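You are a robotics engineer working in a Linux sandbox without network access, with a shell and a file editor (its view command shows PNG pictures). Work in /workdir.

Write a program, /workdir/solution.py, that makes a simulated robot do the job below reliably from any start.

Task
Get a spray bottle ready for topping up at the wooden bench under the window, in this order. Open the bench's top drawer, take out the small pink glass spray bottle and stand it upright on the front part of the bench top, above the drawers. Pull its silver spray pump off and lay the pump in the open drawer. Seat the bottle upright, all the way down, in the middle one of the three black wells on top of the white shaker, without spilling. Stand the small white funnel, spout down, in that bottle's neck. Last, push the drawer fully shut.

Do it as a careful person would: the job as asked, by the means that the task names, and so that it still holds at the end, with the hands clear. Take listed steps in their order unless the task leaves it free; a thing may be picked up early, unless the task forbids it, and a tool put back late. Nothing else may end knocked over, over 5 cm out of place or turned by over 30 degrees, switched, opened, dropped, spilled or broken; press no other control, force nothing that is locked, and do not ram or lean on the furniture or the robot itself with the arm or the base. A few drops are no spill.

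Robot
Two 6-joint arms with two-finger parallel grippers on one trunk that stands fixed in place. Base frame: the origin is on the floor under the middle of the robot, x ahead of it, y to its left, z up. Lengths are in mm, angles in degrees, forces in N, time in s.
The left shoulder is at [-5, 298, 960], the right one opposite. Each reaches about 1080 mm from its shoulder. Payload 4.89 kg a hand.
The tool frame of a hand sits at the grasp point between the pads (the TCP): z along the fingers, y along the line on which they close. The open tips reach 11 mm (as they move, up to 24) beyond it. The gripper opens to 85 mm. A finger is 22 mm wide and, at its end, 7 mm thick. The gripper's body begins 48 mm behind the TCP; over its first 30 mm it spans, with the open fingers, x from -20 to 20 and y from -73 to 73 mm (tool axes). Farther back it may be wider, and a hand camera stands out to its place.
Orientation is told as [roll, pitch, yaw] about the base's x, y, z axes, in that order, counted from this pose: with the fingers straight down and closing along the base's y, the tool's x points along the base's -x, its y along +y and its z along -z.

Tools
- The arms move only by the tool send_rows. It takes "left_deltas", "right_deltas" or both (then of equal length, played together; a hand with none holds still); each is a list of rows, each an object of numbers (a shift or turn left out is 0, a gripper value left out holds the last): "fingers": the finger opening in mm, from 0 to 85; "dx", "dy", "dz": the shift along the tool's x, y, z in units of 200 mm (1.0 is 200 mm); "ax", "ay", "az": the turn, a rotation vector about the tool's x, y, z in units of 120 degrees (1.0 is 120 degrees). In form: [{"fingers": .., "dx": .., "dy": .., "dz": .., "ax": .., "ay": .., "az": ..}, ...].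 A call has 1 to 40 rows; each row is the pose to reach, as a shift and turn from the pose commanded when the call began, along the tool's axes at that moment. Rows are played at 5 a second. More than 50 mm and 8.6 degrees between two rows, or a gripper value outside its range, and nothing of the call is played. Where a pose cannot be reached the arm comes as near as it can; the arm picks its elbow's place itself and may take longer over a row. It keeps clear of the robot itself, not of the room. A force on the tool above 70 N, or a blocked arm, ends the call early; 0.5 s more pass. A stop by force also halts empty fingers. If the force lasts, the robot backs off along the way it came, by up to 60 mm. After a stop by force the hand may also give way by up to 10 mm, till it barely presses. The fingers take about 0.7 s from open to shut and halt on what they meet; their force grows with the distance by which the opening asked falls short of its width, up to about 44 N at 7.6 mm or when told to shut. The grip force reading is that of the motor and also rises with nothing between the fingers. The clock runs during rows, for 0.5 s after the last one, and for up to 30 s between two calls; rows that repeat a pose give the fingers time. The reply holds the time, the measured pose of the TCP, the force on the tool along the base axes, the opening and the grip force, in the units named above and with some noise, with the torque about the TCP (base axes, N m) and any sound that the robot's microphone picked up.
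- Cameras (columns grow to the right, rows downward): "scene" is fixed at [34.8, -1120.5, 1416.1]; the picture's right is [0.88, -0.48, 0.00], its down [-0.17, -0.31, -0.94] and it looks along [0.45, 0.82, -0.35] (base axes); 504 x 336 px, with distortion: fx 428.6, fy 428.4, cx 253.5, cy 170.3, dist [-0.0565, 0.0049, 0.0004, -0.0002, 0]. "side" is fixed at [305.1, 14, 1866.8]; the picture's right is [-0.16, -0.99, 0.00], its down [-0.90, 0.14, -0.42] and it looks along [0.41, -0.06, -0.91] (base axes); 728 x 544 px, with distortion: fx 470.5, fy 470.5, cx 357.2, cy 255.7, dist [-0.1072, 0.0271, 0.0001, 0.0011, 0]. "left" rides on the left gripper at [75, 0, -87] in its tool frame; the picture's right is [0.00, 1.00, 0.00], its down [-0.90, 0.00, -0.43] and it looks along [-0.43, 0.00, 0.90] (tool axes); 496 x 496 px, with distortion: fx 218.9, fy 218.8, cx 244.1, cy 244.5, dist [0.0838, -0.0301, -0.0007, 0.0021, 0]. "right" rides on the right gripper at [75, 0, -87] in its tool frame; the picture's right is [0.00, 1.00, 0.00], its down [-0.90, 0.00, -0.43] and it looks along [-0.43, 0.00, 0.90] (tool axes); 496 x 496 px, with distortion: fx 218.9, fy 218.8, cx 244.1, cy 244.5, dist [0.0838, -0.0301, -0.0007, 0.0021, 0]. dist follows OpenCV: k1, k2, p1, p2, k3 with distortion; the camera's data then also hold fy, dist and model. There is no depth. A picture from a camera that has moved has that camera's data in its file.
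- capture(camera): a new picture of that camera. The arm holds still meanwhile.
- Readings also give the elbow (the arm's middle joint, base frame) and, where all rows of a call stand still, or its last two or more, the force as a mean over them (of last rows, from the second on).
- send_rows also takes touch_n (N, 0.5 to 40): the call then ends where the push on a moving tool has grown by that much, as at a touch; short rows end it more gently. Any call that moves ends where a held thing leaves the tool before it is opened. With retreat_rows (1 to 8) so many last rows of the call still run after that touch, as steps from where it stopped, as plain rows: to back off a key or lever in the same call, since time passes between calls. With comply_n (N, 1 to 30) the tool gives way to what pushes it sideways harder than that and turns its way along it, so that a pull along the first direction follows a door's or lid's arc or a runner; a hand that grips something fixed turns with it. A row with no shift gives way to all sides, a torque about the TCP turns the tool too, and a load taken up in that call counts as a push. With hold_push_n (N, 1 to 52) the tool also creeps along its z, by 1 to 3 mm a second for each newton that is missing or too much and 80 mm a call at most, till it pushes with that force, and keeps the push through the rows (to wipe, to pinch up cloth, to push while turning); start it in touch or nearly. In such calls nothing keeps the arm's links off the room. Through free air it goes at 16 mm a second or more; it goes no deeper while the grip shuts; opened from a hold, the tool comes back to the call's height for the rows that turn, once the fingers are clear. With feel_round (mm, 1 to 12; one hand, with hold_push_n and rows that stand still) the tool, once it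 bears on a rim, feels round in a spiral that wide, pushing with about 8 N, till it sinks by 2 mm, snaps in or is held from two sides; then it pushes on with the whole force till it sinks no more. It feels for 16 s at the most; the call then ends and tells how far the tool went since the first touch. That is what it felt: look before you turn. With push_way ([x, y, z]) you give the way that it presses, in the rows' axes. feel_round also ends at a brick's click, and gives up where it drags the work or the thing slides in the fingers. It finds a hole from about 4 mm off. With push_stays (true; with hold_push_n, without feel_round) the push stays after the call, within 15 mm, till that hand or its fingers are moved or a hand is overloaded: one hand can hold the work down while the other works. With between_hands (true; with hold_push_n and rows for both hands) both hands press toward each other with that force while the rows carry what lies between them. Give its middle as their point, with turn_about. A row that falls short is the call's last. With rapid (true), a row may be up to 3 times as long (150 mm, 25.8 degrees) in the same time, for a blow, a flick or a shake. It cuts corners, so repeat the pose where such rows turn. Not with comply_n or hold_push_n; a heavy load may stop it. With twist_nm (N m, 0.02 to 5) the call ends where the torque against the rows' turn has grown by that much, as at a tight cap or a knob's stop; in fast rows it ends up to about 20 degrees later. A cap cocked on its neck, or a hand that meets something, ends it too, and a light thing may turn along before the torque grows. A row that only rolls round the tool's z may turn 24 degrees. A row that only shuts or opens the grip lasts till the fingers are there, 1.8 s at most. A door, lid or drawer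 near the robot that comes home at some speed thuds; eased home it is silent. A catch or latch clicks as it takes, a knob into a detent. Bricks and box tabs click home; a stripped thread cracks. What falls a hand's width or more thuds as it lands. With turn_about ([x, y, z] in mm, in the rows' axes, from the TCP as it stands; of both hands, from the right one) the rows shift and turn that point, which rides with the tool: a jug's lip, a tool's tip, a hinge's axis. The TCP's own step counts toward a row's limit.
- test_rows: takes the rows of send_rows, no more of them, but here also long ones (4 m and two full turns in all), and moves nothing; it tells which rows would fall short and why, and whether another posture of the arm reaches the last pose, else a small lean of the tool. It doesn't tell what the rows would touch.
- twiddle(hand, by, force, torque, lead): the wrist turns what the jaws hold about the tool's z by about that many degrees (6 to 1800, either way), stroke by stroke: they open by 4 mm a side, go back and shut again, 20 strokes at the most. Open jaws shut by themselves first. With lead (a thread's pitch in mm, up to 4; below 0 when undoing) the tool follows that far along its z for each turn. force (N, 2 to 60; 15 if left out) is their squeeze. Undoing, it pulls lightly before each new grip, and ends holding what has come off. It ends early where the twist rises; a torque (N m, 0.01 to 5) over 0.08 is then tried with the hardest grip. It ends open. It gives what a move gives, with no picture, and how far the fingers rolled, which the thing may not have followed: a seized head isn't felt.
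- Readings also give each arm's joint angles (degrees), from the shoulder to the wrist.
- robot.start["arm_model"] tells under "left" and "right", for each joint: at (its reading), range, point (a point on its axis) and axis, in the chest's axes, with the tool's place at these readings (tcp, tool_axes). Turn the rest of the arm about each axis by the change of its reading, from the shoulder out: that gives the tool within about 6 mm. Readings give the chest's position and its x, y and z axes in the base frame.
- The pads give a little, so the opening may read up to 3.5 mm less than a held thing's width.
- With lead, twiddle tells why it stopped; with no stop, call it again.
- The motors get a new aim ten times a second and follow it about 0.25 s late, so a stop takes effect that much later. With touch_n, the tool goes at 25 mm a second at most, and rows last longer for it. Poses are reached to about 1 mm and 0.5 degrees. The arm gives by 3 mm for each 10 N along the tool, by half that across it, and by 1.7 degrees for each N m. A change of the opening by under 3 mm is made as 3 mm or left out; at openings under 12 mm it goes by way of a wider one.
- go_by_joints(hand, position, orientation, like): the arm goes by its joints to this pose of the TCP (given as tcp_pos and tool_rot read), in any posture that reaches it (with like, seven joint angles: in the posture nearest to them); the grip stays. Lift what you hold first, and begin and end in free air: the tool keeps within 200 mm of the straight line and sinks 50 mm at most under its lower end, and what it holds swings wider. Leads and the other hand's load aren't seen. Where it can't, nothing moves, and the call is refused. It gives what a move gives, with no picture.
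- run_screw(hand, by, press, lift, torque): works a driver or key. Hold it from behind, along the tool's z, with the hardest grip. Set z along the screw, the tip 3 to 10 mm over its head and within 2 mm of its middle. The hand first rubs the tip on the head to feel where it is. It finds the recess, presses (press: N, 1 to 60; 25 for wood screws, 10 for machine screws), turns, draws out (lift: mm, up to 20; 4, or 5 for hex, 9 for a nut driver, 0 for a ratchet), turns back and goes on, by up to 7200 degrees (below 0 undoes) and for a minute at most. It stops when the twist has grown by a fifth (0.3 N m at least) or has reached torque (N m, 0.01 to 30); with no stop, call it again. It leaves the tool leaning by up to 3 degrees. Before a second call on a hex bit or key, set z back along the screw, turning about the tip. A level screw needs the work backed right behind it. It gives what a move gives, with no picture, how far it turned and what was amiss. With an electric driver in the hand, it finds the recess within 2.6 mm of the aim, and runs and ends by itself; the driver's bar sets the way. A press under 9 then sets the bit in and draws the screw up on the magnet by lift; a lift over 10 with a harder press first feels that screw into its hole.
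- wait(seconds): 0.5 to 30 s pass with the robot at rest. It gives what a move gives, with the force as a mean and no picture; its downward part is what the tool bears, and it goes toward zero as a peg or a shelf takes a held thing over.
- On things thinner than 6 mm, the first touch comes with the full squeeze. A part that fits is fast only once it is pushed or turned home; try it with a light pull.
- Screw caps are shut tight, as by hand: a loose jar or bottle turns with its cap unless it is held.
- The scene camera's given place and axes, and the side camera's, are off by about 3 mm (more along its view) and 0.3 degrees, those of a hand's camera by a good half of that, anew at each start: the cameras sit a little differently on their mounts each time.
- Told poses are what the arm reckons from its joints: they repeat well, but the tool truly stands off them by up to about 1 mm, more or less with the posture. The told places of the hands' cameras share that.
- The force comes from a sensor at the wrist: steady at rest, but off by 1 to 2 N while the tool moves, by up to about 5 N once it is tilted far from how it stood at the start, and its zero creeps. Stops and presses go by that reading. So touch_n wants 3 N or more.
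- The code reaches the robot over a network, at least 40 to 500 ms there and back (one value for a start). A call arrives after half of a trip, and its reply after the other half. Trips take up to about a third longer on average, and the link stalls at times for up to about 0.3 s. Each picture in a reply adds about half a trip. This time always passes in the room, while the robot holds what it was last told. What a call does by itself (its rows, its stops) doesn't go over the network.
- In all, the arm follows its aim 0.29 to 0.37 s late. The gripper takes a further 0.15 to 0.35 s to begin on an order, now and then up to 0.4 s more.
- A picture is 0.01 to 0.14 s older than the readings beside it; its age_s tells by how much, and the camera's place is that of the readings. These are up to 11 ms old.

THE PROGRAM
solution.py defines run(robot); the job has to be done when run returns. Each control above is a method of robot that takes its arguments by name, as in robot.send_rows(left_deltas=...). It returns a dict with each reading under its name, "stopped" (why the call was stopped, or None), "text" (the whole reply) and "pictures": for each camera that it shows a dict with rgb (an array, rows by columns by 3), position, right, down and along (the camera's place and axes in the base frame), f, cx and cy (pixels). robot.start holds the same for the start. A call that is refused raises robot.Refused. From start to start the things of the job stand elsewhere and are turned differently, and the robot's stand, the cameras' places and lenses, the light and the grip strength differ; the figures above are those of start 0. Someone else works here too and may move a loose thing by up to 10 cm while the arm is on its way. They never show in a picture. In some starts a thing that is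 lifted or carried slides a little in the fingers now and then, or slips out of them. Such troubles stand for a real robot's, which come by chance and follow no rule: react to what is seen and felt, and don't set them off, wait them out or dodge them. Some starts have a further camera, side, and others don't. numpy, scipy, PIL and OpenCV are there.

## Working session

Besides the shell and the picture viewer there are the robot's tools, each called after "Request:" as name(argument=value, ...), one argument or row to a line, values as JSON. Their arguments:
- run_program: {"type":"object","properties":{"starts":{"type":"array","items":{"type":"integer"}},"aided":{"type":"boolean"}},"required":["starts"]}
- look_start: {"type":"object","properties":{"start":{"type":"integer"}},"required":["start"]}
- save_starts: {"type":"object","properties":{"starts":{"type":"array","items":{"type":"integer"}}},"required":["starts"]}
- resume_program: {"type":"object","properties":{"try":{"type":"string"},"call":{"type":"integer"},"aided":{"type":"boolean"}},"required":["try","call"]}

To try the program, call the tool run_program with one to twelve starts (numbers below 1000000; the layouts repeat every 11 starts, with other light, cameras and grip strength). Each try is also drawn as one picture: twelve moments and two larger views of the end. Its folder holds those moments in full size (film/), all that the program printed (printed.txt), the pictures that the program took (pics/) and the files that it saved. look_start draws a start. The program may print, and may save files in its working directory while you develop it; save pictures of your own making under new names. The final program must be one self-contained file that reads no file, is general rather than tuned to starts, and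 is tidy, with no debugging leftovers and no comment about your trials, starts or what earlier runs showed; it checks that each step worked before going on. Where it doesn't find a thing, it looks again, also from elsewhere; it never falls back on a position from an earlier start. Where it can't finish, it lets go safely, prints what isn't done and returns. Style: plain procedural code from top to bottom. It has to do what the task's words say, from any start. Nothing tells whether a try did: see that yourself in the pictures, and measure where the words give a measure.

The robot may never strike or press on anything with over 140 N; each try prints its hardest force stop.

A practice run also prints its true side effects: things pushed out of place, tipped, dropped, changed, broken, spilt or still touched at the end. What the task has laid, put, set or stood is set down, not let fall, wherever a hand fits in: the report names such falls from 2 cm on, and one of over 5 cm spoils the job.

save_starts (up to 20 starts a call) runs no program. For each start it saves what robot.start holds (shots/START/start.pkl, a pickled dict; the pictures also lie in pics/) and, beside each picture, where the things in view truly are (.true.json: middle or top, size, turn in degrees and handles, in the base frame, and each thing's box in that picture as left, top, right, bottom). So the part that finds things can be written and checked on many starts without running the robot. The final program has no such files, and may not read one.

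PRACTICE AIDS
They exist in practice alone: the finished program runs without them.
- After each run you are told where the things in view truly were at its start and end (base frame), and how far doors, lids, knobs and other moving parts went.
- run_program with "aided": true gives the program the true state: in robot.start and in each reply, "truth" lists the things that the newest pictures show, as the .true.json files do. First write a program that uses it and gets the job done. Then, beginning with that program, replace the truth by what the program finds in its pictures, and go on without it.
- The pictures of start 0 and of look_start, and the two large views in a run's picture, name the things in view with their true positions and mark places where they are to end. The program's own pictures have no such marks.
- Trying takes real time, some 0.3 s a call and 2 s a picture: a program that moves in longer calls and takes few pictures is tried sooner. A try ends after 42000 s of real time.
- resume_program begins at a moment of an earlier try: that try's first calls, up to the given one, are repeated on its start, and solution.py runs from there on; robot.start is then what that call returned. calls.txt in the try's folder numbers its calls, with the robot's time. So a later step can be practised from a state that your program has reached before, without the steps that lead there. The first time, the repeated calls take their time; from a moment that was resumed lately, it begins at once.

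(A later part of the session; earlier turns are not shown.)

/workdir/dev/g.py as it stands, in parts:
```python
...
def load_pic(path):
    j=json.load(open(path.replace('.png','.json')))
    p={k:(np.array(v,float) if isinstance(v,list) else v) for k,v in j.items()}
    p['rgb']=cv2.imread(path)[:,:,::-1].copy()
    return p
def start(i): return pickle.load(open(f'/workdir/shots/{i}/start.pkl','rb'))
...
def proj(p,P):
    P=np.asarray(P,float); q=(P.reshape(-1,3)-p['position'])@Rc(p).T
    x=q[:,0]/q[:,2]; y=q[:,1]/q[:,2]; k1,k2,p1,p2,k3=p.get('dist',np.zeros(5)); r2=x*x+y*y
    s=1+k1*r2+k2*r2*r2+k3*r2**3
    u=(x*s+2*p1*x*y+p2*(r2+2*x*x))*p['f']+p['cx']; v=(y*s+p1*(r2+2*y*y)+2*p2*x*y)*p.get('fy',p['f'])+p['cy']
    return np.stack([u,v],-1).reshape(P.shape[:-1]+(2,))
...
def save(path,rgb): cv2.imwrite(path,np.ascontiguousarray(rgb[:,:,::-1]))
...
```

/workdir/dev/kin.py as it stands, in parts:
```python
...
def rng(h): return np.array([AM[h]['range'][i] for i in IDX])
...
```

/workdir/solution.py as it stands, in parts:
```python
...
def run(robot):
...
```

```bash
cd /workdir; cat dev/aided1.py; cat dev/kin.py; cat dev/mont.py; cat solution.py | tail -80
```

```text
def run(robot):
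    note(robot.start)
    H=np.array(truth(robot.start,'top closure drawer')[0]['handles'][0]); O=S['O']=np.array([H[0]+21,H[1],0]); D=aim(0,90)
    W=O+[290,90,984]
    def tag(t): print('##',t)
    move(robot,'left',[400,250,1230],D,fingers=85)
    move(robot,'right',[500,-200,1200],aim(0,80),fingers=85); tag('survey'); look(robot,'right')
    move(robot,'right',O+[130,90,1200],aim(0,70)); tag('bench'); look(robot,'right')
    move(robot,'right',[400,-560,1250],D)
    Q=frame(way(0,50)*np.cos(np.radians(20))-np.sin(np.radians(20))*np.array([0,1,0]),[0,1,0]); z=Q[:,2]; G=H+[0,15,0]-z*8
    move(robot,'left',G-z*80+[-20,0,30],Q,fingers=26); tag('handle'); look(robot,'left')
    move(robot,'left',G-z*40,Q); look(robot,'left')
    move(robot,'left',G,Q,step=10); grip(robot,'left',0)
    shift(robot,'left',[-322,0,0],step=10,comply_n=10); Gopen,Qopen=pose('left')
    grip(robot,'left',26); shift(robot,'left',-z*50)
    move(robot,'left',[400,200,1150],D,fingers=85)
    tag('drawer')
    move(robot,'right',O+[-110,-70,960],D); look(robot,'right')
    move(robot,'right',O+[-110,70,960],D); r=look(robot,'right')
    B=[np.array(t['centre']) for t in truth(r,'spray flacon') if t['centre'][2]<800][0]-[0,0,37]
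    move(robot,'right',B+[0,0,130],D,fingers=66); r=look(robot,'right')
    B=[np.array(t['centre']) for t in truth(r,'spray flacon') if t['centre'][2]<800][0]-[0,0,37]
    move(robot,'right',B+[0,0,130],D)
    move(robot,'right',B+[0,0,54],D,step=10,touch_n=8); look(robot,'right'); grip(robot,'right',0)
    shift(robot,'right',[0,0,215],step=20); look(robot,'right')
    B=O+[50,60,900]
    move(robot,'right',B+[0,0,75],D,step=25)
    move(robot,'right',B+[0,0,46],D,step=3,touch_n=4); grip(robot,'right',70)
    shift(robot,'right',[0,0,90]); tag('stood'); look(robot,'right')
    move(robot,'right',B-way(35,30)*110+[0,0,70],aim(35,45)); look(robot,'right')
    Q=aim(35,24); G=B+[0,0,24]-Q[:,2]*8
    move(robot,'right',G-Q[:,2]*60,Q,fingers=70); look(robot,'right')
    move(robot,'right',G,Q,step=10); grip(robot,'right',0); look(robot,'right')
    Q=aim(-90,35); G=B+[0,0,77]-Q[:,2]*10; tag('pump')
    move(robot,'left',G-Q[:,2]*70+[0,0,60],Q,fingers=40)
    move(robot,'left',G-Q[:,2]*45,Q); look(robot,'left')
    move(robot,'left',G,Q,step=8); grip(robot,'left',0)
    move(robot,'left',G+[0,0,15],Q,step=2); print('     right F',S['r']['right_wrist_force'])
    move(robot,'left',G+[0,0,85],Q,step=10); look(robot,'left'); look(robot,'right')
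    shift(robot,'left',[0,110,0])
    grip(robot,'right',70); shift(robot,'right',-way(35,24)*70); tag('open bottle'); look(robot,'right')
    shift(robot,'right',[0,0,120]); move(robot,'right',O+[130,-150,1250],aim(10,70))
    tag('lay'); L=O+[-75,40,717]; Q=aim(90,60,0)
    move(robot,'left',L+[-30,60,340],aim(-90,90))
    move(robot,'left',L+[0,0,220],Q); look(robot,'left')
    move(robot,'left',L+[0,0,60],Q,step=20); look(robot,'left')
    move(robot,'left',L+[0,0,18],Q,step=3,touch_n=4); look(robot,'left'); grip(robot,'left',36)
    shift(robot,'left',[0,0,60],step=15); look(robot,'left')
    shift(robot,'left',[0,0,230]); look(robot,'left')
    move(robot,'left',O+[-50,350,1150],D,fingers=85)
    tag('rack'); move(robot,'right',W+[-40,0,150],aim(0,65)); look(robot,'right')
    move(robot,'right',B-way(10,30)*110+[0,0,90],aim(10,45)); look(robot,'right')
    Q=aim(10,25); G=B+[0,0,53]-Q[:,2]*10
    move(robot,'right',G-Q[:,2]*60,Q,fingers=70); look(robot,'right')
    move(robot,'right',G,Q,step=10); grip(robot,'right',0); look(robot,'right')
    off=G-B
    shift(robot,'right',[0,0,135],step=15); look(robot,'right')
    move(robot,'right',W+off+[0,0,48],Q,step=20); tag('well'); look(robot,'right')
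    Qo=aim(-50,30); obs=cam_at(W+[0,0,80]-way(-50,18)*200,Qo)
    move(robot,'left',obs+[-60,40,30],Qo); move(robot,'left',obs,Qo); look(robot,'left')
    move(robot,'right',W+off+[0,0,-5],Q,step=3,touch_n=4); look(robot,'left'); look(robot,'right')
    grip(robot,'right',60); shift(robot,'right',-Q[:,2]*60+[0,0,10]); look(robot,'right'); look(robot,'left')
    move(robot,'right',O+[50,-60,1150],aim(10,60))
    tag('funnel'); move(robot,'left',O+[30,370,1150],aim(0,85)); r=look(robot,'left')
    t=truth(r,'funnel')[0]; F=np.array(t['centre'])-[0,0,26]-4.5*way(t['yaw'],0)*0
    az=(t['yaw']+20+90)%180-90-20; az=float(np.clip(az,-65,25)); Q=aim(az,70)
    move(robot,'left',F+[0,0,130]-Q[:,2]*30,Q,fingers=40); r=look(robot,'left')
    G=F+[0,0,40]-Q[:,2]*14
    move(robot,'left',G-Q[:,2]*40,Q); r=look(robot,'left')
    move(robot,'left',G,Q,step=8); grip(robot,'left',0); look(robot,'left')
    M=Q.T@(F-G)
    shift(robot,'left',[0,0,80],step=15)
    Q=aim(-90,25,0); C=O+[80,160,985]
    move(robot,'left',C-Q@M+[0,20,40],Q); move(robot,'left',C-Q@M,Q); look(robot,'left')
    Qr=aim(90,40,0); Gr=C-Qr[:,2]*4
    move(robot,'right',Gr-Qr[:,2]*70+[0,0,20],Qr,fingers=75); tag('handover'); look(robot,'right')
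    move(robot,'right',Gr,Qr,step=8); look(robot,'right'); grip(robot,'right',44); look(robot,'right')
    grip(robot,'left',30); shift(robot,'left',-Q[:,2]*60); look(robot,'left'); look(robot,'right')
    move(robot,'left',O+[30,370,1150],aim(-20,80),fingers=85)
    Q=aim(25,45); N=W+[0,0,74]
    shift(robot,'right',[0,0,80]); move(robot,'right',O+[130,90,1130],Q)
    move(robot,'right',N+[0,0,52+14]-Q[:,2]*4,Q,step=20); tag('insert'); look(robot,'right')
    move(robot,'left',obs+[-60,40,30],Qo); move(robot,'left',obs,Qo); look(robot,'left')
    shift(robot,'right',[0,0,-10],step=3); look(robot,'right'); look(robot,'left')
    shift(robot,'right',[0,0,-28],step=3,touch_n=4); look(robot,'right'); look(robot,'left')
    grip(robot,'right',75); shift(robot,'right',-Q[:,2]*60+[0,0,10]); look(robot,'right'); look(robot,'left')
    shift(robot,'right',[-150,0,80]); move(robot,'right',[400,-560,1250],D)
    tag('shut'); move(robot,'left',[420,100,1150],D,fingers=26)
    move(robot,'left',Gopen-z*50+[0,0,60],Qopen); look(robot,'left')
    move(robot,'left',Gopen-z*40,Qopen); move(robot,'left',Gopen,Qopen,step=10); grip(robot,'left',0)
    shift(robot,'left',[305,0,0],step=10,comply_n=10)
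    shift(robot,'left',[25,0,0],step=3,touch_n=20)
    grip(robot,'left',26); shift(robot,'left',-z*60); look(robot,'left'); move(robot,'left',[400,200,1200],D)
import numpy as np, pickle
from scipy.spatial.transform import Rotation as Rot
from scipy.optimize import least_squares
AM=pickle.load(open('/workdir/shots/0/start.pkl','rb'))['arm_model']
IDX=[0,1,3,4,5,6]
def unit(v): v=np.asarray(v,float); return v/np.linalg.norm(v)
def frame(z,x):
    z=unit(z); x=np.asarray(x,float); x=unit(x-z*(x@z)); return np.column_stack([x,np.cross(z,x),z])
def aim(az,pitch,roll=0):
    a,p=np.radians([az,pitch]); z=[np.cos(a)*np.cos(p),np.sin(a)*np.cos(p),-np.sin(p)]
    x=[np.cos(a)*np.sin(p),np.sin(a)*np.sin(p),np.cos(p)]
    return frame(z,x)@Rot.from_euler('z',roll,degrees=True).as_matrix()
def rod(a,t):
    K=np.array([[0,-a[2],a[1]],[a[2],0,-a[0]],[-a[1],a[0],0]]); return np.eye(3)+np.sin(t)*K+(1-np.cos(t))*K@K
def fk(h,q,pts=False):
    m=AM[h]; R=np.eye(3); t=np.zeros(3); out=[]; ax=[]
    for k,i in enumerate(IDX):
        p=np.array(m['point'][i])+[0,0,960]; a=unit(m['axis'][i])
        out.append(R@p+t); ax.append(R@a)
        Ri=rod(a,np.radians(q[k]-m['at'][i])); t=t+R@(p-Ri@p); R=R@Ri
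    P=R@(np.array(m['tcp'])+[0,0,960])+t; Q=R@np.array(m['tool_axes']).T
    return (P,Q,out,ax) if pts else (P,Q)
def ik(h,P,Q,q0,it=60):
    q=np.array(q0,float)
    for _ in range(it):
        p,R,o,a=fk(h,q,True)
        e=np.r_[P-p,200*Rot.from_matrix(Q@R.T).as_rotvec()]
        if np.linalg.norm(e)<0.05: return q
        J=np.array([np.r_[np.cross(a[k],p-o[k]),200*a[k]] for k in range(6)]).T
        d=np.degrees(np.linalg.solve(J.T@J+25*np.eye(6),J.T@e)); q+=d*min(1,20/np.abs(d).max())
    return None
def rng(h): return np.array([AM[h]['range'][i] for i in IDX])
def allik(h,P,Q):
    sols=[]; r=rng(h)
    for q4 in (-20,80,180):
      for q5 in (-90,90):
        for q6 in (-90,90):
            q=ik(h,np.array(P,float),Q,[30,30,80,q4,q5,q6])
            if q is None: continue
            q=(q-r.mean(1)+180)%360-180+r.mean(1)
            if not any(np.abs(q-s).max()<2 for s in sols) and q[2]>0 and abs(q[0])<120: sols.append(q)
    return [(s,bool(((s>=r[:,0])&(s<=r[:,1])).all())) for s in sols]
def desc(h,q):
    P,Q,o,a=fk(h,q,True); w3=P-Q[:,2]*242
    return f"q {np.round(q).astype(int).tolist()} elbow {o[2].round().astype(int).tolist()} w1 {o[3].round().astype(int).tolist()} w2 {o[4].round().astype(int).tolist()} w3 {w3.round().astype(int).tolist()}"
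def show(h,P,Q,tag=''):
    print(tag,h,P)
    for s,ok in allik(h,P,Q): print('    ','ok ' if ok else 'OUT',desc(h,s))
import sys
from g import *
def mont(files,out='m.png',cols=4,scale=1.0,crop=None):
    ims=[]
    for f in files:
        im=cv2.imread(f)
        if crop: im=im[crop[1]:crop[3],crop[0]:crop[2]]
        im=cv2.resize(im,None,fx=scale,fy=scale,interpolation=cv2.INTER_CUBIC if scale>1 else cv2.INTER_AREA)
        cv2.putText(im,f.split('/')[-3][-12:]+' '+os.path.basename(f)[:-4],(4,14),0,0.45,(0,255,0),1); ims.append(im)
    h=max(i.shape[0] for i in ims); w=max(i.shape[1] for i in ims)
    M=np.zeros((h*((len(ims)+cols-1)//cols),w*min(cols,len(ims)),3),np.uint8)
    for k,i in enumerate(ims): M[k//cols*h:k//cols*h+i.shape[0],k%cols*w:k%cols*w+i.shape[1]]=i
    cv2.imwrite('/workdir/dev/'+out,M)
if __name__=='__main__':
    mont(sys.argv[3:],cols=int(sys.argv[1]),scale=float(sys.argv[2]))
import numpy as np, cv2, json
from scipy.spatial.transform import Rotation as Rot
R0=np.diag([-1.,1,-1]); UP=np.array([0,0,1.])
S={}
def unit(v): v=np.asarray(v,float); return v/np.linalg.norm(v)
def frame(z,x):
    z=unit(z); x=np.asarray(x,float); x=unit(x-z*(x@z)); return np.column_stack([x,np.cross(z,x),z])
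def aim(az,pitch,roll=180):
    a,p=np.radians([az,pitch]); z=[np.cos(a)*np.cos(p),np.sin(a)*np.cos(p),-np.sin(p)]
    x=[np.cos(a)*np.sin(p),np.sin(a)*np.sin(p),np.cos(p)]
    return frame(z,x)@Rot.from_euler('z',roll,degrees=True).as_matrix()
def note(r):
    S.setdefault('r',{}).update(r); return r
def pose(h):
    r=S['r']; return np.array(r[h+'_tcp_pos']), Rot.from_euler('xyz',r[h+'_tool_rot'],degrees=True).as_matrix()@R0
def show(tag,h):
    r=S['r']; print(tag,h[0],'t',r['t'],r[h+'_tcp_pos'],'F',r[h+'_wrist_force'],'w',r[h+'_gripper_width'],r[h+'_gripper_force'],'q',[round(q) for q in r[h+'_joint angles']])
    x=[l[:170] for l in r['text'].split('\n') if not l.startswith(('left_','right_','chest','t:')) and 'joints allow' not in l]
    if x: print('   >>',x)
def rows_to(h,p1,Q1,fingers,step,turn,ease=True):
    p0,Q0=pose(h); p1=p0 if p1 is None else np.asarray(p1,float); Q1=Q0 if Q1 is None else Q1
    d=Q0.T@(p1-p0); w=Rot.from_matrix(Q0.T@Q1).as_rotvec(degrees=True)
    n=int(max(1,np.ceil(np.linalg.norm(d)/step),np.ceil(np.linalg.norm(w)/turn)))
    s=np.ones(n) if (n<3 or not ease) else np.r_[.4,np.ones(n-1),.5,.15]
    s=np.r_[np.cumsum(s)/s.sum(),1]; rows=[]
    for k in s:
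        row=dict(zip(['dx','dy','dz','ax','ay','az'],np.r_[d*k/200,w*k/120].tolist()))
        if fingers is not None: row['fingers']=float(fingers)
        rows.append(row)
    return rows
def move(robot,h,p=None,Q=None,fingers=None,step=35,turn=7,**kw):
    for _ in range(6):
        rows=rows_to(h,p,Q,fingers,step,turn)
        r=note(robot.send_rows(**{h+'_deltas':rows[:40]},**kw))
        if len(rows)<=40 or r['stopped']: break
    show('move',h); return r
def shift(robot,h,d,**kw): return move(robot,h,pose(h)[0]+d,None,**kw)
def grip(robot,h,w):
    r=note(robot.send_rows(**{h+'_deltas':[{'fingers':w}]*2})); show('grip',h); return r
def truth(r,name): return [t for t in r.get('truth',[]) if t['name']==name]
def look(robot,c):
    r=note(robot.capture(camera=c))
    for t in r.get('truth',[]):
        if t['name'] in('funnel','spray pump','spray flacon') and abs(t['centre'][1]-S['O'][1]-150)<260 and not (t['name']!='funnel' and abs(t['centre'][1]-S['O'][1]+150)<50): print('      true',t['name'],t['centre'],t['yaw'],t['tilt'])
    return r
CAM=np.array([75,0,-87.])
def cam_at(C,Q): return np.asarray(C,float)-Q@CAM
def way(az,el): a,p=np.radians([az,el]); return np.array([np.cos(a)*np.cos(p),np.sin(a)*np.cos(p),-np.sin(p)])
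def run(robot):
    note(robot.start); O=S['O']=np.array([630,-200,0])
    def f(tag):
        r=note(robot.capture(camera='scene')); t=truth(r,'funnel'); print(tag,[(x['centre'],x['yaw'],x['tilt']) for x in t],S['r']['right_gripper_width'],S['r']['right_gripper_force'])
    for w in (44.5,45.5,46):
        note(robot.send_rows(right_deltas=[{'fingers':54}]*2)); note(robot.send_rows(right_deltas=[{'fingers':w}]*3)); f(f'closed {w}')
        note(robot.send_rows(left_deltas=[{'fingers':13}]*2)); f(' left 13')
        note(robot.wait(seconds=3)); f(' waited')
        note(robot.send_rows(left_deltas=[{'fingers':30}]*2)); f(' left 30')
        note(robot.send_rows(left_deltas=[{'fingers':13}]*2)); note(robot.send_rows(left_deltas=[{'fingers':4.5}]*3)); print(S['r']['left_gripper_width'],S['r']['left_gripper_force'])
```

View /workdir/start0/pics/000_side.png

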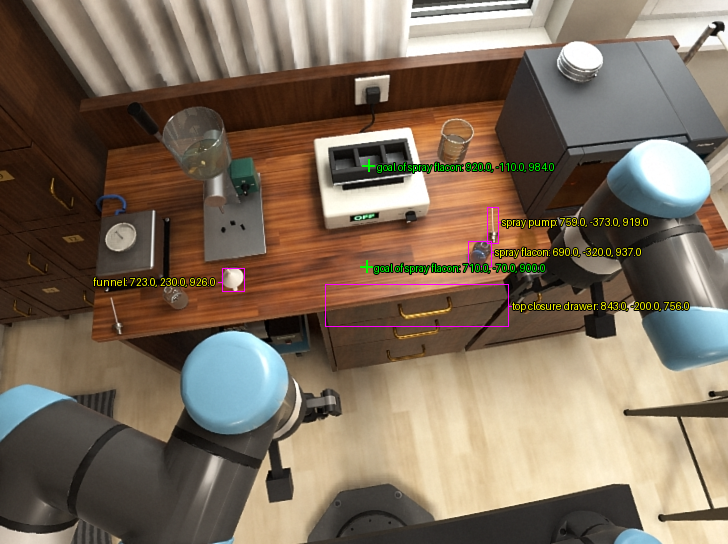

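```bash
cd /workdir; ls runs/007_start0/pics/*.png | wc -l; ls runs/007_start0/pics/ | head -8; cd dev; python mont.py 6 0.6 $(ls ../runs/007_start0/pics/*.png | head -30)
```

```text
57
000_left.json
000_left.png
000_right.json
000_right.png
000_scene.json
000_scene.png
000_side.json
000_side.png
```

View /workdir/dev/m.png

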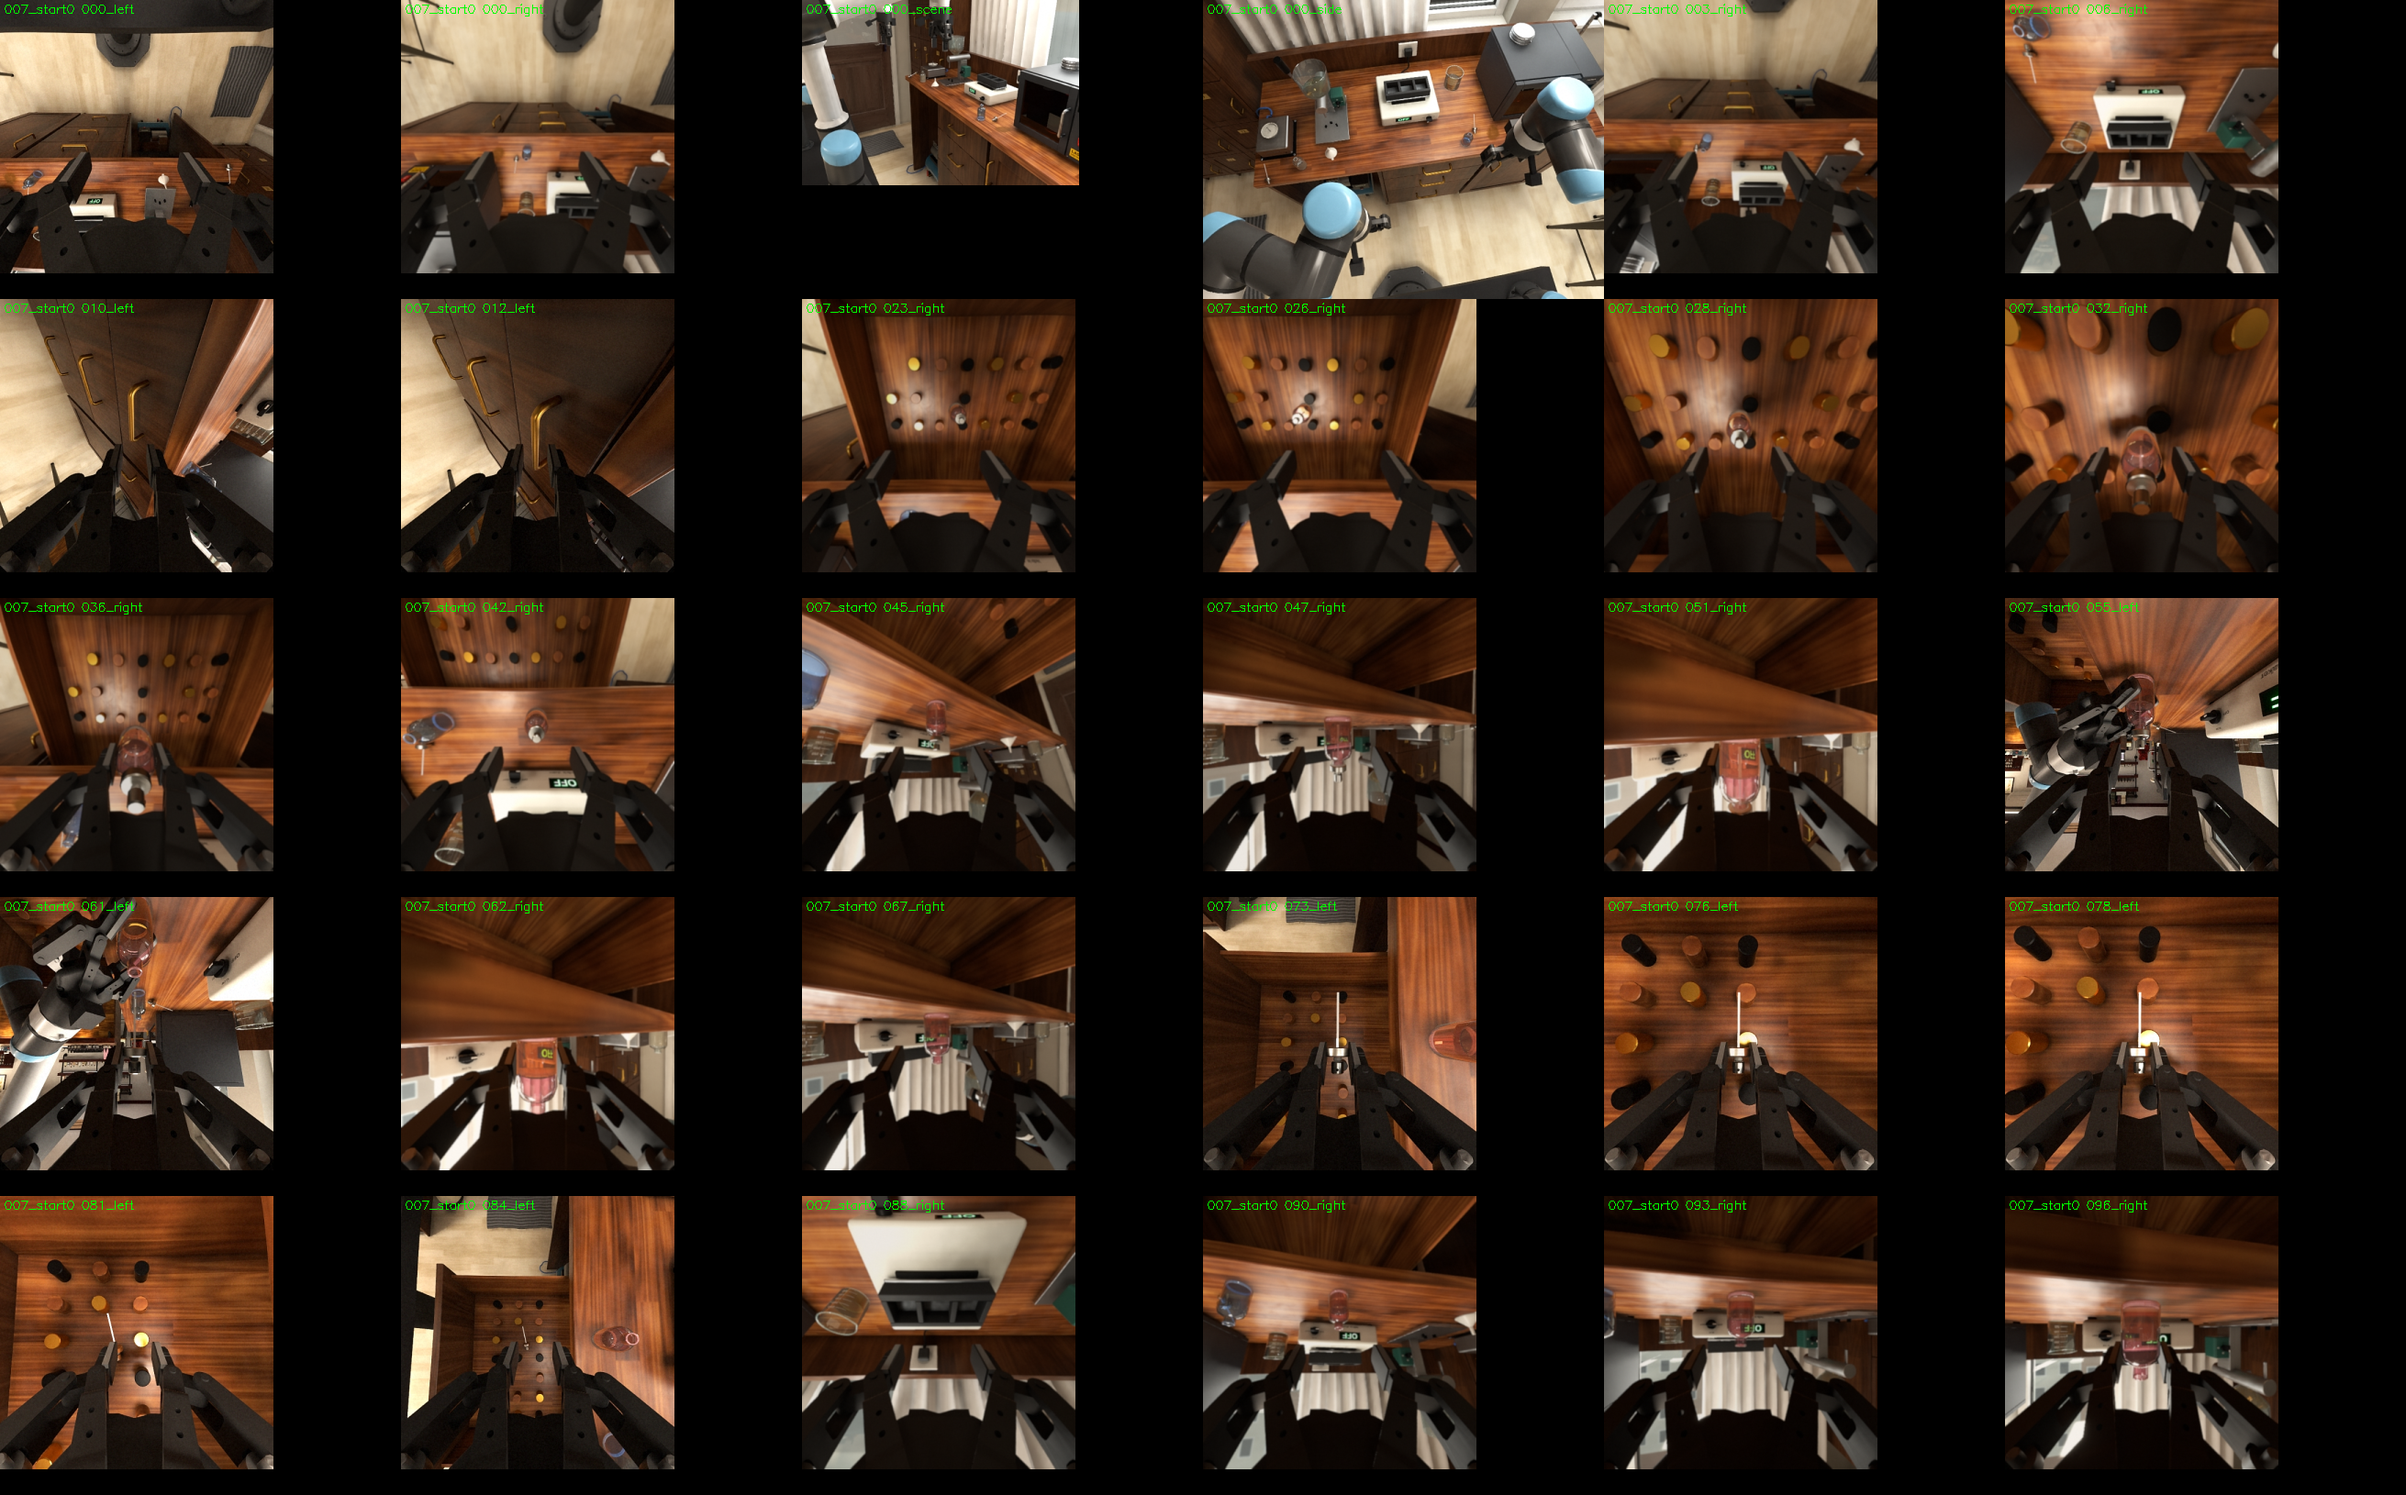

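```bash
cd /workdir/dev; python mont.py 7 0.6 $(ls ../runs/007_start0/pics/*.png | tail -27); cat ../runs/007_start0/calls.txt | head -12; ls ../runs/007_start0; cat ../runs/007_start0/pics/003_right.json | head -c 900
```

```text
1 2.3 s send_rows
2 4.2 s send_rows
3 4.3 s capture
4 7.3 s send_rows
5 7.4 s capture
6 12.1 s send_rows
7 16.6 s send_rows
8 16.7 s capture
9 18.7 s send_rows
10 18.8 s capture
11 21.1 s send_rows
12 22.8 s send_rows
calls.txt
film
film.png
pics
printed.txt
solution.py
{"position": [409.9, -198.9, 1272.3], "right": [-0.0004, 1.0, -0.0037], "down": [0.8136, 0.0025, 0.5813], "along": [0.5813, -0.0027, -0.8136], "f": 218.9, "cx": 244.1, "cy": 244.5, "fy": 218.8, "dist": [0.0838, -0.0301, -0.0007, 0.0021, 0], "model": "radial", "age_s": 0.039}
```

View /workdir/dev/m.png

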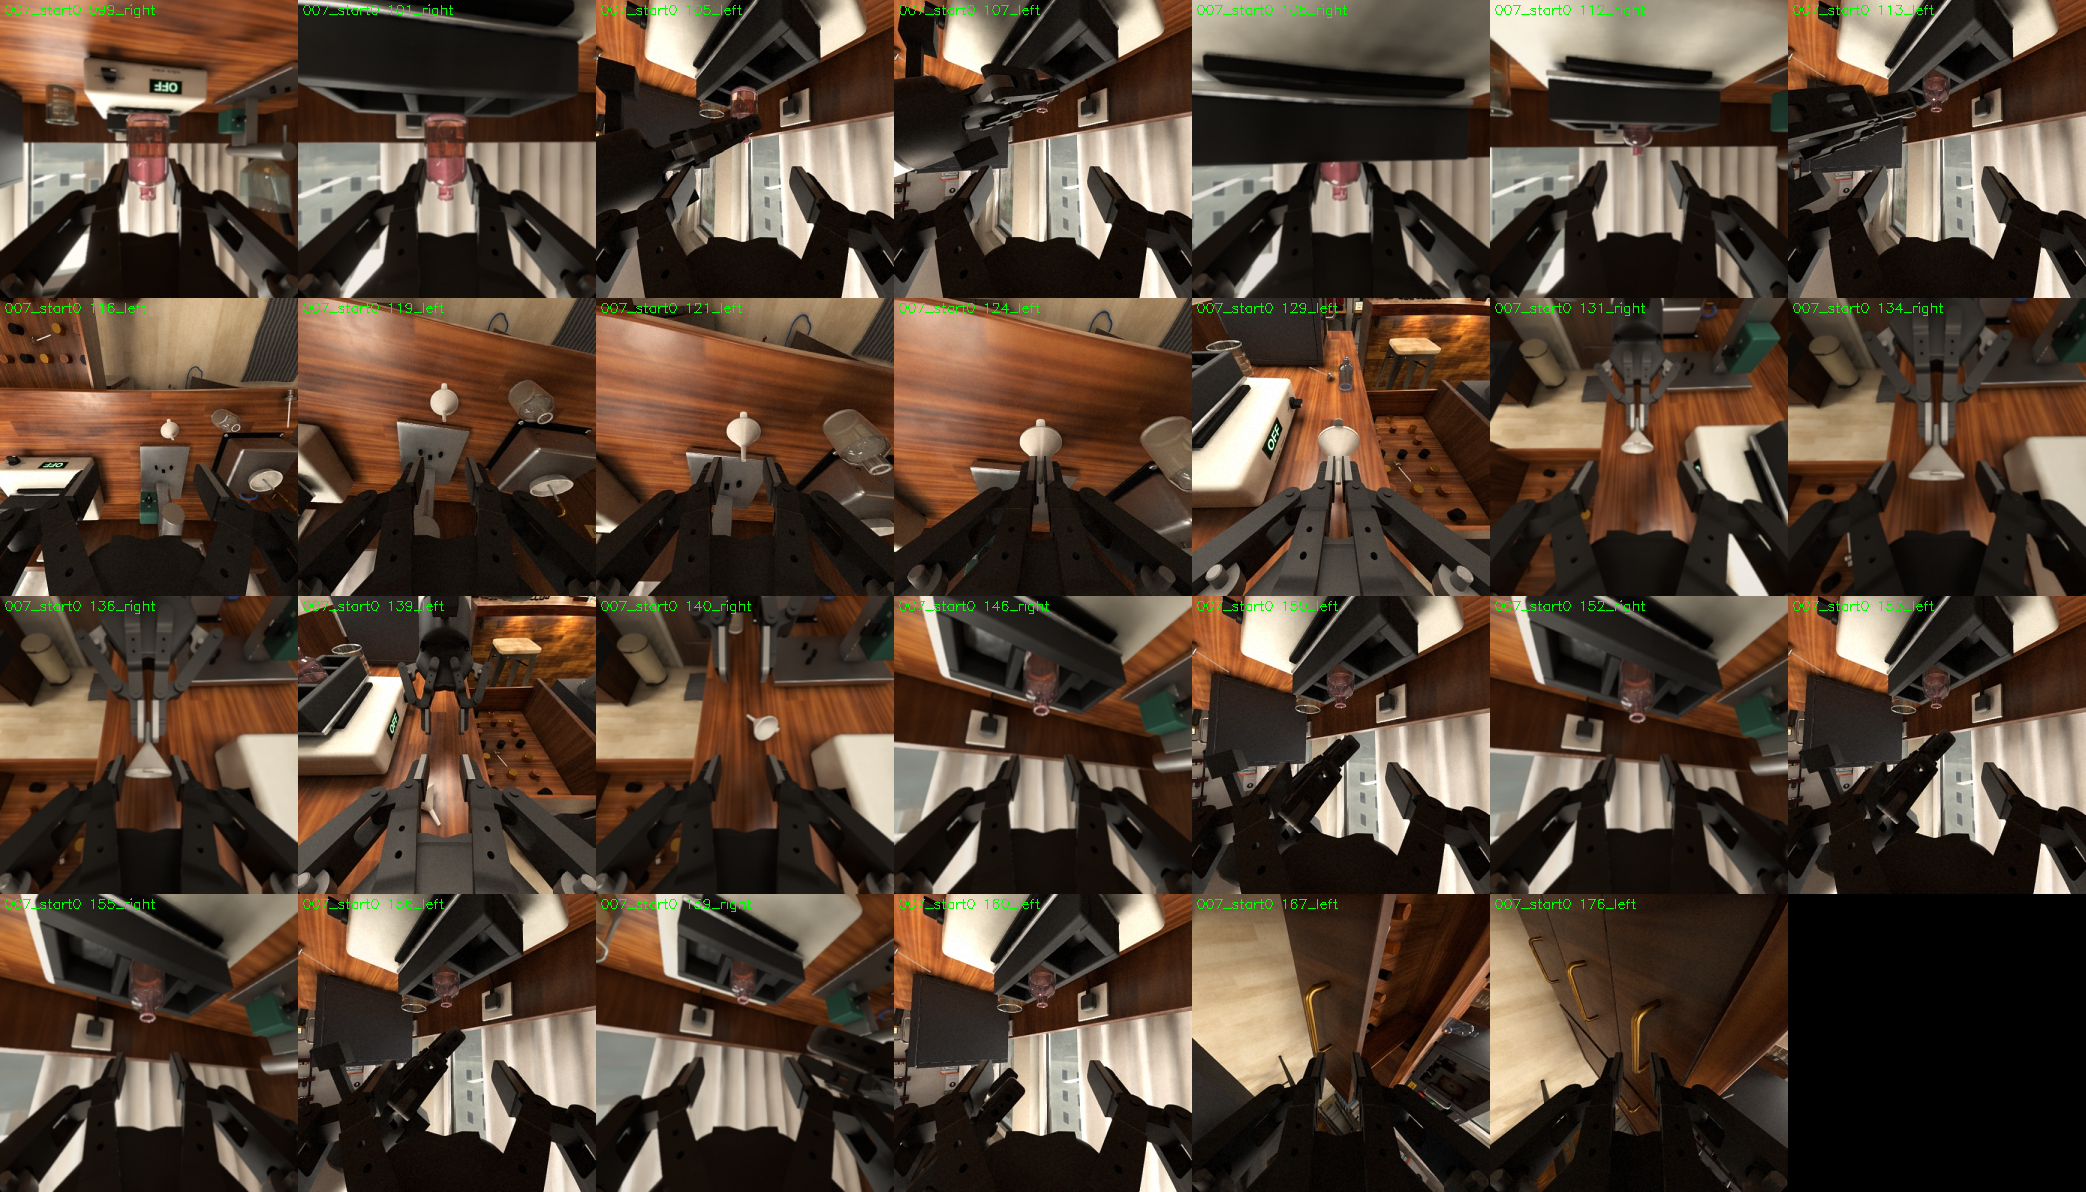

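```bash
cd /workdir/dev; cat > t.py <<'E'
from g import *
for i in range(20):
    s=start(i); T={}
    for f in glob.glob(f'../shots/{i}/pics/*.true.json'):
        j=json.load(open(f)); j=j if isinstance(j,list) else j.get('things',j)
        for t in j: T[(t['name'],tuple(np.round(t.get('centre',t.get('top',[0]))).astype(int)))]=t
    d=[t for k,t in T.items() if 'drawer' in k[0]][0]; H=np.array(d['handles'][0]); O=np.array([H[0]+21,H[1],0])
    print(i,'O',O[:2],'side' in s['pictures'],'L',s['left_tcp_pos'],s['left_tool_rot'],'R',s['right_tcp_pos'],[(k[0][:7],(np.array(k[1])-O).astype(int).tolist(),t['yaw']) for k,t in T.items() if 'funnel' in k[0]])
print(json.dumps(list(T.values()))[:1800])
E
python t.py; grep -h "closed\|left\|asked" ../runs/009_start0/printed.txt | cut -c1-160 | head -30; cat ../runs/011_start0/printed.txt | cut -c1-140; python -c "
from kin import *
print(rng('left'),rng('right'))"
```

```text
0 O [ 630. -200.] True L [375.3, 98.4, 1232.5] [0.1, 0.0, 0.0] R [483.3, -283.9, 1258.9] [('funnel', [93, 430, 926], -170.0)]
1 O [ 680. -250.] True L [382.9, 62.3, 1260.3] [-0.1, -0.1, 0.1] R [476.4, -412.1, 1216.5] [('funnel', [95, 272, 926], 28.0)]
2 O [ 630. -200.] True L [377.8, 86.9, 1244.4] [0.0, 0.0, -0.1] R [411.0, -380.8, 1276.0] [('funnel', [81, 292, 926], 52.0)]
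3 O [ 630. -200.] True L [471.7, 46.3, 1173.5] [0.0, 0.1, 0.0] R [452.6, -330.5, 1224.4] [('funnel', [42, 339, 926], 144.0)]
4 O [ 680. -250.] True L [466.4, 86.2, 1203.8] [0.0, 0.1, 0.0] R [485.6, -357.8, 1219.6] [('funnel', [59, 390, 926], -98.0)]
5 O [ 630. -150.] True L [463.8, 99.5, 1211.5] [0.0, 0.0, 0.0] R [384.5, -277.8, 1293.0] [('funnel', [91, 397, 926], 7.0)]
6 O [ 630. -200.] True L [384.9, 47.2, 1275.0] [0.0, 0.0, 0.0] R [443.6, -342.3, 1274.8] [('funnel', [44, 330, 926], -44.0)]
7 O [ 580. -250.] True L [388.0, -10.5, 1265.5] [0.0, 0.0, 0.0] R [424.5, -366.3, 1278.4] [('funnel', [42, 392, 926], 54.0)]
8 O [ 630. -150.] True L [382.1, 68.9, 1276.8] [0.1, 0.1, -0.1] R [529.9, -366.4, 1210.9] [('funnel', [78, 277, 926], 53.0)]
9 O [ 680. -250.] True L [386.8, 30.8, 1213.0] [0.0, 0.1, 0.0] R [556.4, -514.8, 1206.3] [('funnel', [45, 398, 926], 41.0)]
10 O [ 630. -200.] True L [383.4, 61.4, 1260.4] [0.0, 0.0, 0.0] R [413.9, -377.2, 1295.2] [('funnel', [29, 319, 926], -40.0)]
11 O [ 630. -200.] True L [379.9, 78.0, 1227.5] [0.0, 0.0, 0.0] R [469.7, -304.9, 1250.4] [('funnel', [93, 430, 926], -170.0)]
12 O [ 680. -250.] True L [387.0, 26.1, 1267.1] [0.0, 0.0, 0.0] R [406.7, -386.4, 1244.8] [('funnel', [95, 272, 926], 28.0)]
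13 O [ 630. -200.] True L [466.4, 86.7, 1200.6] [0.0, 0.0, 0.0] R [492.0, -343.7, 1217.6] [('funnel', [81, 292, 926], 52.0)]
14 O [ 630. -200.] True L [472.9, 32.2, 1174.2] [0.0, 0.0, 0.0] R [428.9, -360.2, 1264.9] [('funnel', [42, 339, 926], 144.0)]
15 O [ 680. -250.] True L [384.5, 53.8, 1257.2] [0.0, 0.0, -0.1] R [460.0, -406.8, 1264.3] [('funnel', [59, 390, 926], -98.0)]
16 O [ 630. -150.] True L [458.4, 122.2, 1217.6] [-0.1, 0.0, 0.0] R [524.8, -350.9, 1230.7] [('funnel', [91, 397, 926], 7.0)]
17 O [ 630. -200.] True L [380.1, 78.9, 1224.0] [0.0, 0.1, 0.0] R [524.1, -344.3, 1207.5] [('funnel', [44, 330, 926], -44.0)]
18 O [ 580. -250.] True L [473.5, -22.6, 1173.9] [0.0, 0.0, 0.0] R [464.3, -406.1, 1271.7] [('funnel', [43, 392, 926], 54.0)]
19 O [ 630. -150.] True L [375.2, 96.8, 1289.8] [0.0, 0.0, -0.2] R [331.0, -201.8, 1304.0] [('funnel', [78, 277, 926], 53.0)]
[{"name": "top closure drawer", "centre": [843.0, -150.0, 756.0], "handles": [[609.0, -150.0, 798.0]], "moves": "slides", "axis": [-1.0, 0.0, 0.0], "now": 0.0, "shut_open": [0.0, 354.0], "box": [71, 249, 242, 274]}, {"name": "bottling bench front", "top": [710.0, -20.0, 900.0], "size": [600.0, 120.0], "yaw": -90.0}, {"name": "shaker middle well", "top": [920.0, -60.0, 984.0], "size": [44.0, 48.0], "yaw": -90.0}, {"name": "funnel", "centre": [708.0, 127.0, 926.0], "size": [57.0, 48.0, 52.0], "yaw": 53.0, "tilt": 0, "foot_top_z": [900.0, 953.0], "box": [246, 295, 264, 317]}]
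closed 44.5 [([710.0, -15.0, 988.0], -87.0, 85)] 47.2 10.4
 left 13 [([710.0, -15.0, 988.0], -87.0, 85)] 46.0 5.4
 waited [([710.0, -15.0, 988.0], -87.0, 85)] 46.0 5.5
 left 30 [([710.0, -15.0, 988.0], -87.0, 85)] 46.0 5.9
7.2 8.1
closed 45.5 [([710.0, -15.0, 988.0], -87.0, 85)] 46.4 2.1
 left 13 [([710.0, -15.0, 988.0], -87.0, 85)] 46.0 1.9
 waited [([710.0, -15.0, 988.0], -87.0, 85)] 46.0 1.9
 left 30 [([710.0, -15.0, 988.0], -87.0, 85)] 46.0 2.5
7.6 14.3
closed 46 [([710.0, -15.0, 988.0], -87.0, 85)] 46.8 1.8
 left 13 [([710.0, -15.0, 988.0], -87.0, 85)] 46.8 1.9
 waited [([710.0, -15.0, 988.0], -87.0, 85)] 46.8 0.9
 left 30 [([710.0, -15.0, 988.0], -87.0, 85)] 46.8 1.1
7.6 14.6
[[-170.  170.]
 [ -95.  112.]
 [   2.  164.]
 [ -66.  273.]
 [-170.  170.]
 [-175.  175.]] [[-170.  170.]
 [ -95.  112.]
 [   2.  164.]
 [ -66.  273.]
 [-170.  170.]
 [-175.  175.]]
```

```bash
cd /workdir/dev; cat > t.py <<'E'
from g import *
O=np.array([630,-200,0.])
def crop(f,P,half=45,S=300):
    p=load_pic(f); uv=proj(p,P); d=np.linalg.norm(P-p['position']); h=max(24,half*1.5*219/d)
    M=np.array([[2*h/S,0,uv[0]-h],[0,2*h/S,uv[1]-h]]); im=cv2.warpAffine(p['rgb'],M,(S,S),flags=cv2.INTER_CUBIC|cv2.WARP_INVERSE_MAP)
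    cv2.putText(im,f[-22:-4]+' %d'%d,(2,12),0,0.4,(0,255,0)); return im
r='../runs/007_start0/pics/'
print(open('../runs/007_start0/printed.txt').read().count('\n'))
import subprocess; print(subprocess.run("grep true ../runs/007_start0/printed.txt | cut -c1-80 | uniq | head -30",shell=True,capture_output=True,text=True).stdout)
B=np.array([530,-218,757.]); B2=O+[50,60,940]; W=O+[290,90,1040]
ims=[crop(r+n+'.png',B) for n in ('023_right','026_right','028_right','032_right')]+[crop(r+n+'.png',B2) for n in ('042_right','045_right','047_right','055_left','061_left','067_right','073_left','084_left','090_right','093_right')]+[crop(r+n+'.png',W) for n in ('112_right','113_left','146_right','150_left')]
save('m.png',np.vstack([np.hstack(ims[i:i+6]) for i in (0,6,12)]))
E
python t.py
```

```text
204
      true spray flacon [530.0, -218.0, 754.0] 180.0 0
      true spray pump [530.0, -218.0, 769.0] 180.0 0
      true spray flacon [530.0, -218.0, 754.0] 180.0 0
      true spray pump [530.0, -218.0, 769.0] 180.0 0
      true spray flacon [530.0, -218.0, 754.0] 180.0 0
      true spray pump [530.0, -218.0, 769.0] 180.0 0
      true spray flacon [530.0, -218.0, 754.0] 180.0 0
      true spray pump [530.0, -218.0, 769.0] 180.0 0
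      true spray flacon [530.0, -219.0, 970.0] 180.0 0
      true spray pump [530.0, -219.0, 985.0] 180.0 0
      true spray flacon [681.0, -140.0, 937.0] 180.0 0
      true spray pump [681.0, -140.0, 952.0] 180.0 0
      true spray flacon [681.0, -140.0, 937.0] 180.0 0
      true spray pump [681.0, -140.0, 952.0] 180.0 0
      true spray flacon [681.0, -140.0, 937.0] 180.0 0
      true spray pump [681.0, -140.0, 952.0] 180.0 0
      true spray flacon [680.0, -138.0, 937.0] -179.0 0
      true spray pump [680.0, -138.0, 952.0] -179.0 0
      true spray flacon [680.0, -138.0, 937.0] -179.0 0
      true spray pump [680.0, -138.0, 952.0] -179.0 0
      true spray flacon [680.0, -139.0, 937.0] -179.0 0
      true spray pump [680.0, -139.0, 1037.0] -179.0 1
      true spray flacon [680.0, -139.0, 937.0] -179.0 0
      true spray pump [680.0, -139.0, 1037.0] -179.0 1
      true spray flacon [680.0, -138.0, 937.0] -179.0 0
      true spray pump [680.0, -30.0, 1037.0] -179.0 1
      true spray flacon [680.0, -138.0, 937.0] -179.0 0
      true spray pump [555.0, -129.0, 928.0] 180.0 85
      true spray flacon [680.0, -138.0, 937.0] -179.0 0
      true spray pump [555.0, -129.0, 768.0] 179.0 85
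```

View /workdir/dev/m.png

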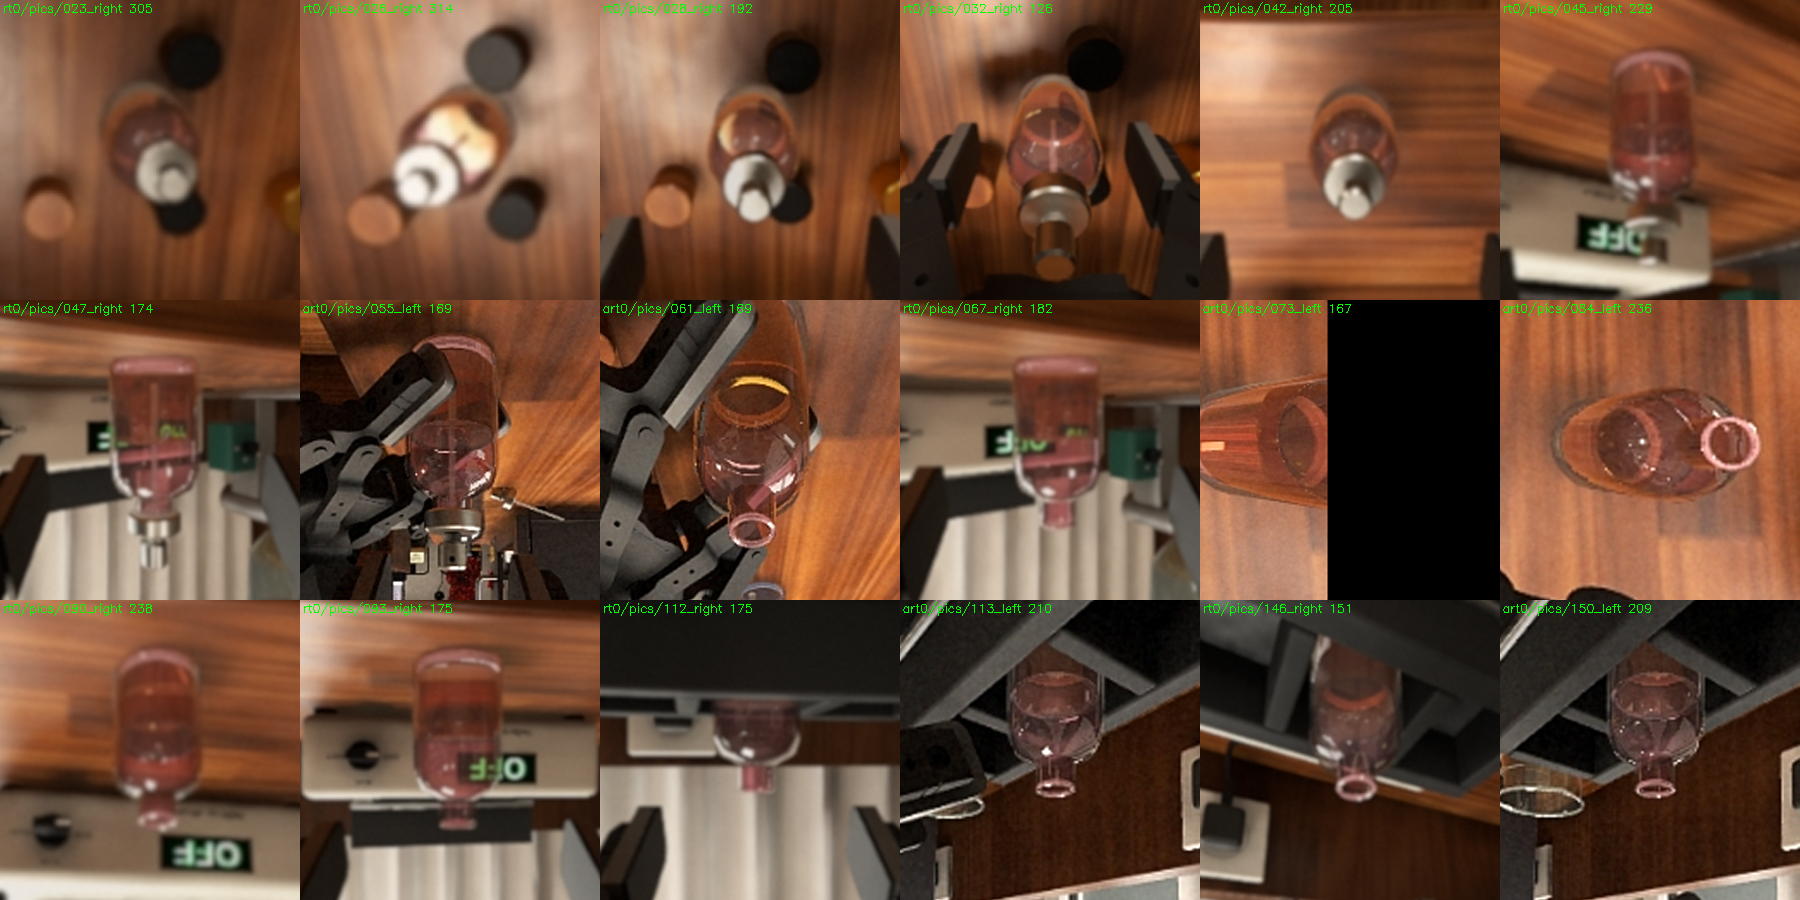

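```bash
cd /workdir/dev; ls ../runs/010_start0/pics/*.png | xargs -n1 basename | tr '\n' ' '; python mont.py 4 1.0 $(ls ../runs/010_start0/pics/*.png | grep -v scene | grep -v side | tail -12)
```

```text
136_right.png 139_right.png 142_left.png 143_right.png 149_right.png 153_left.png 155_right.png 156_left.png 158_right.png 159_left.png 164_right.png 165_left.png 
```

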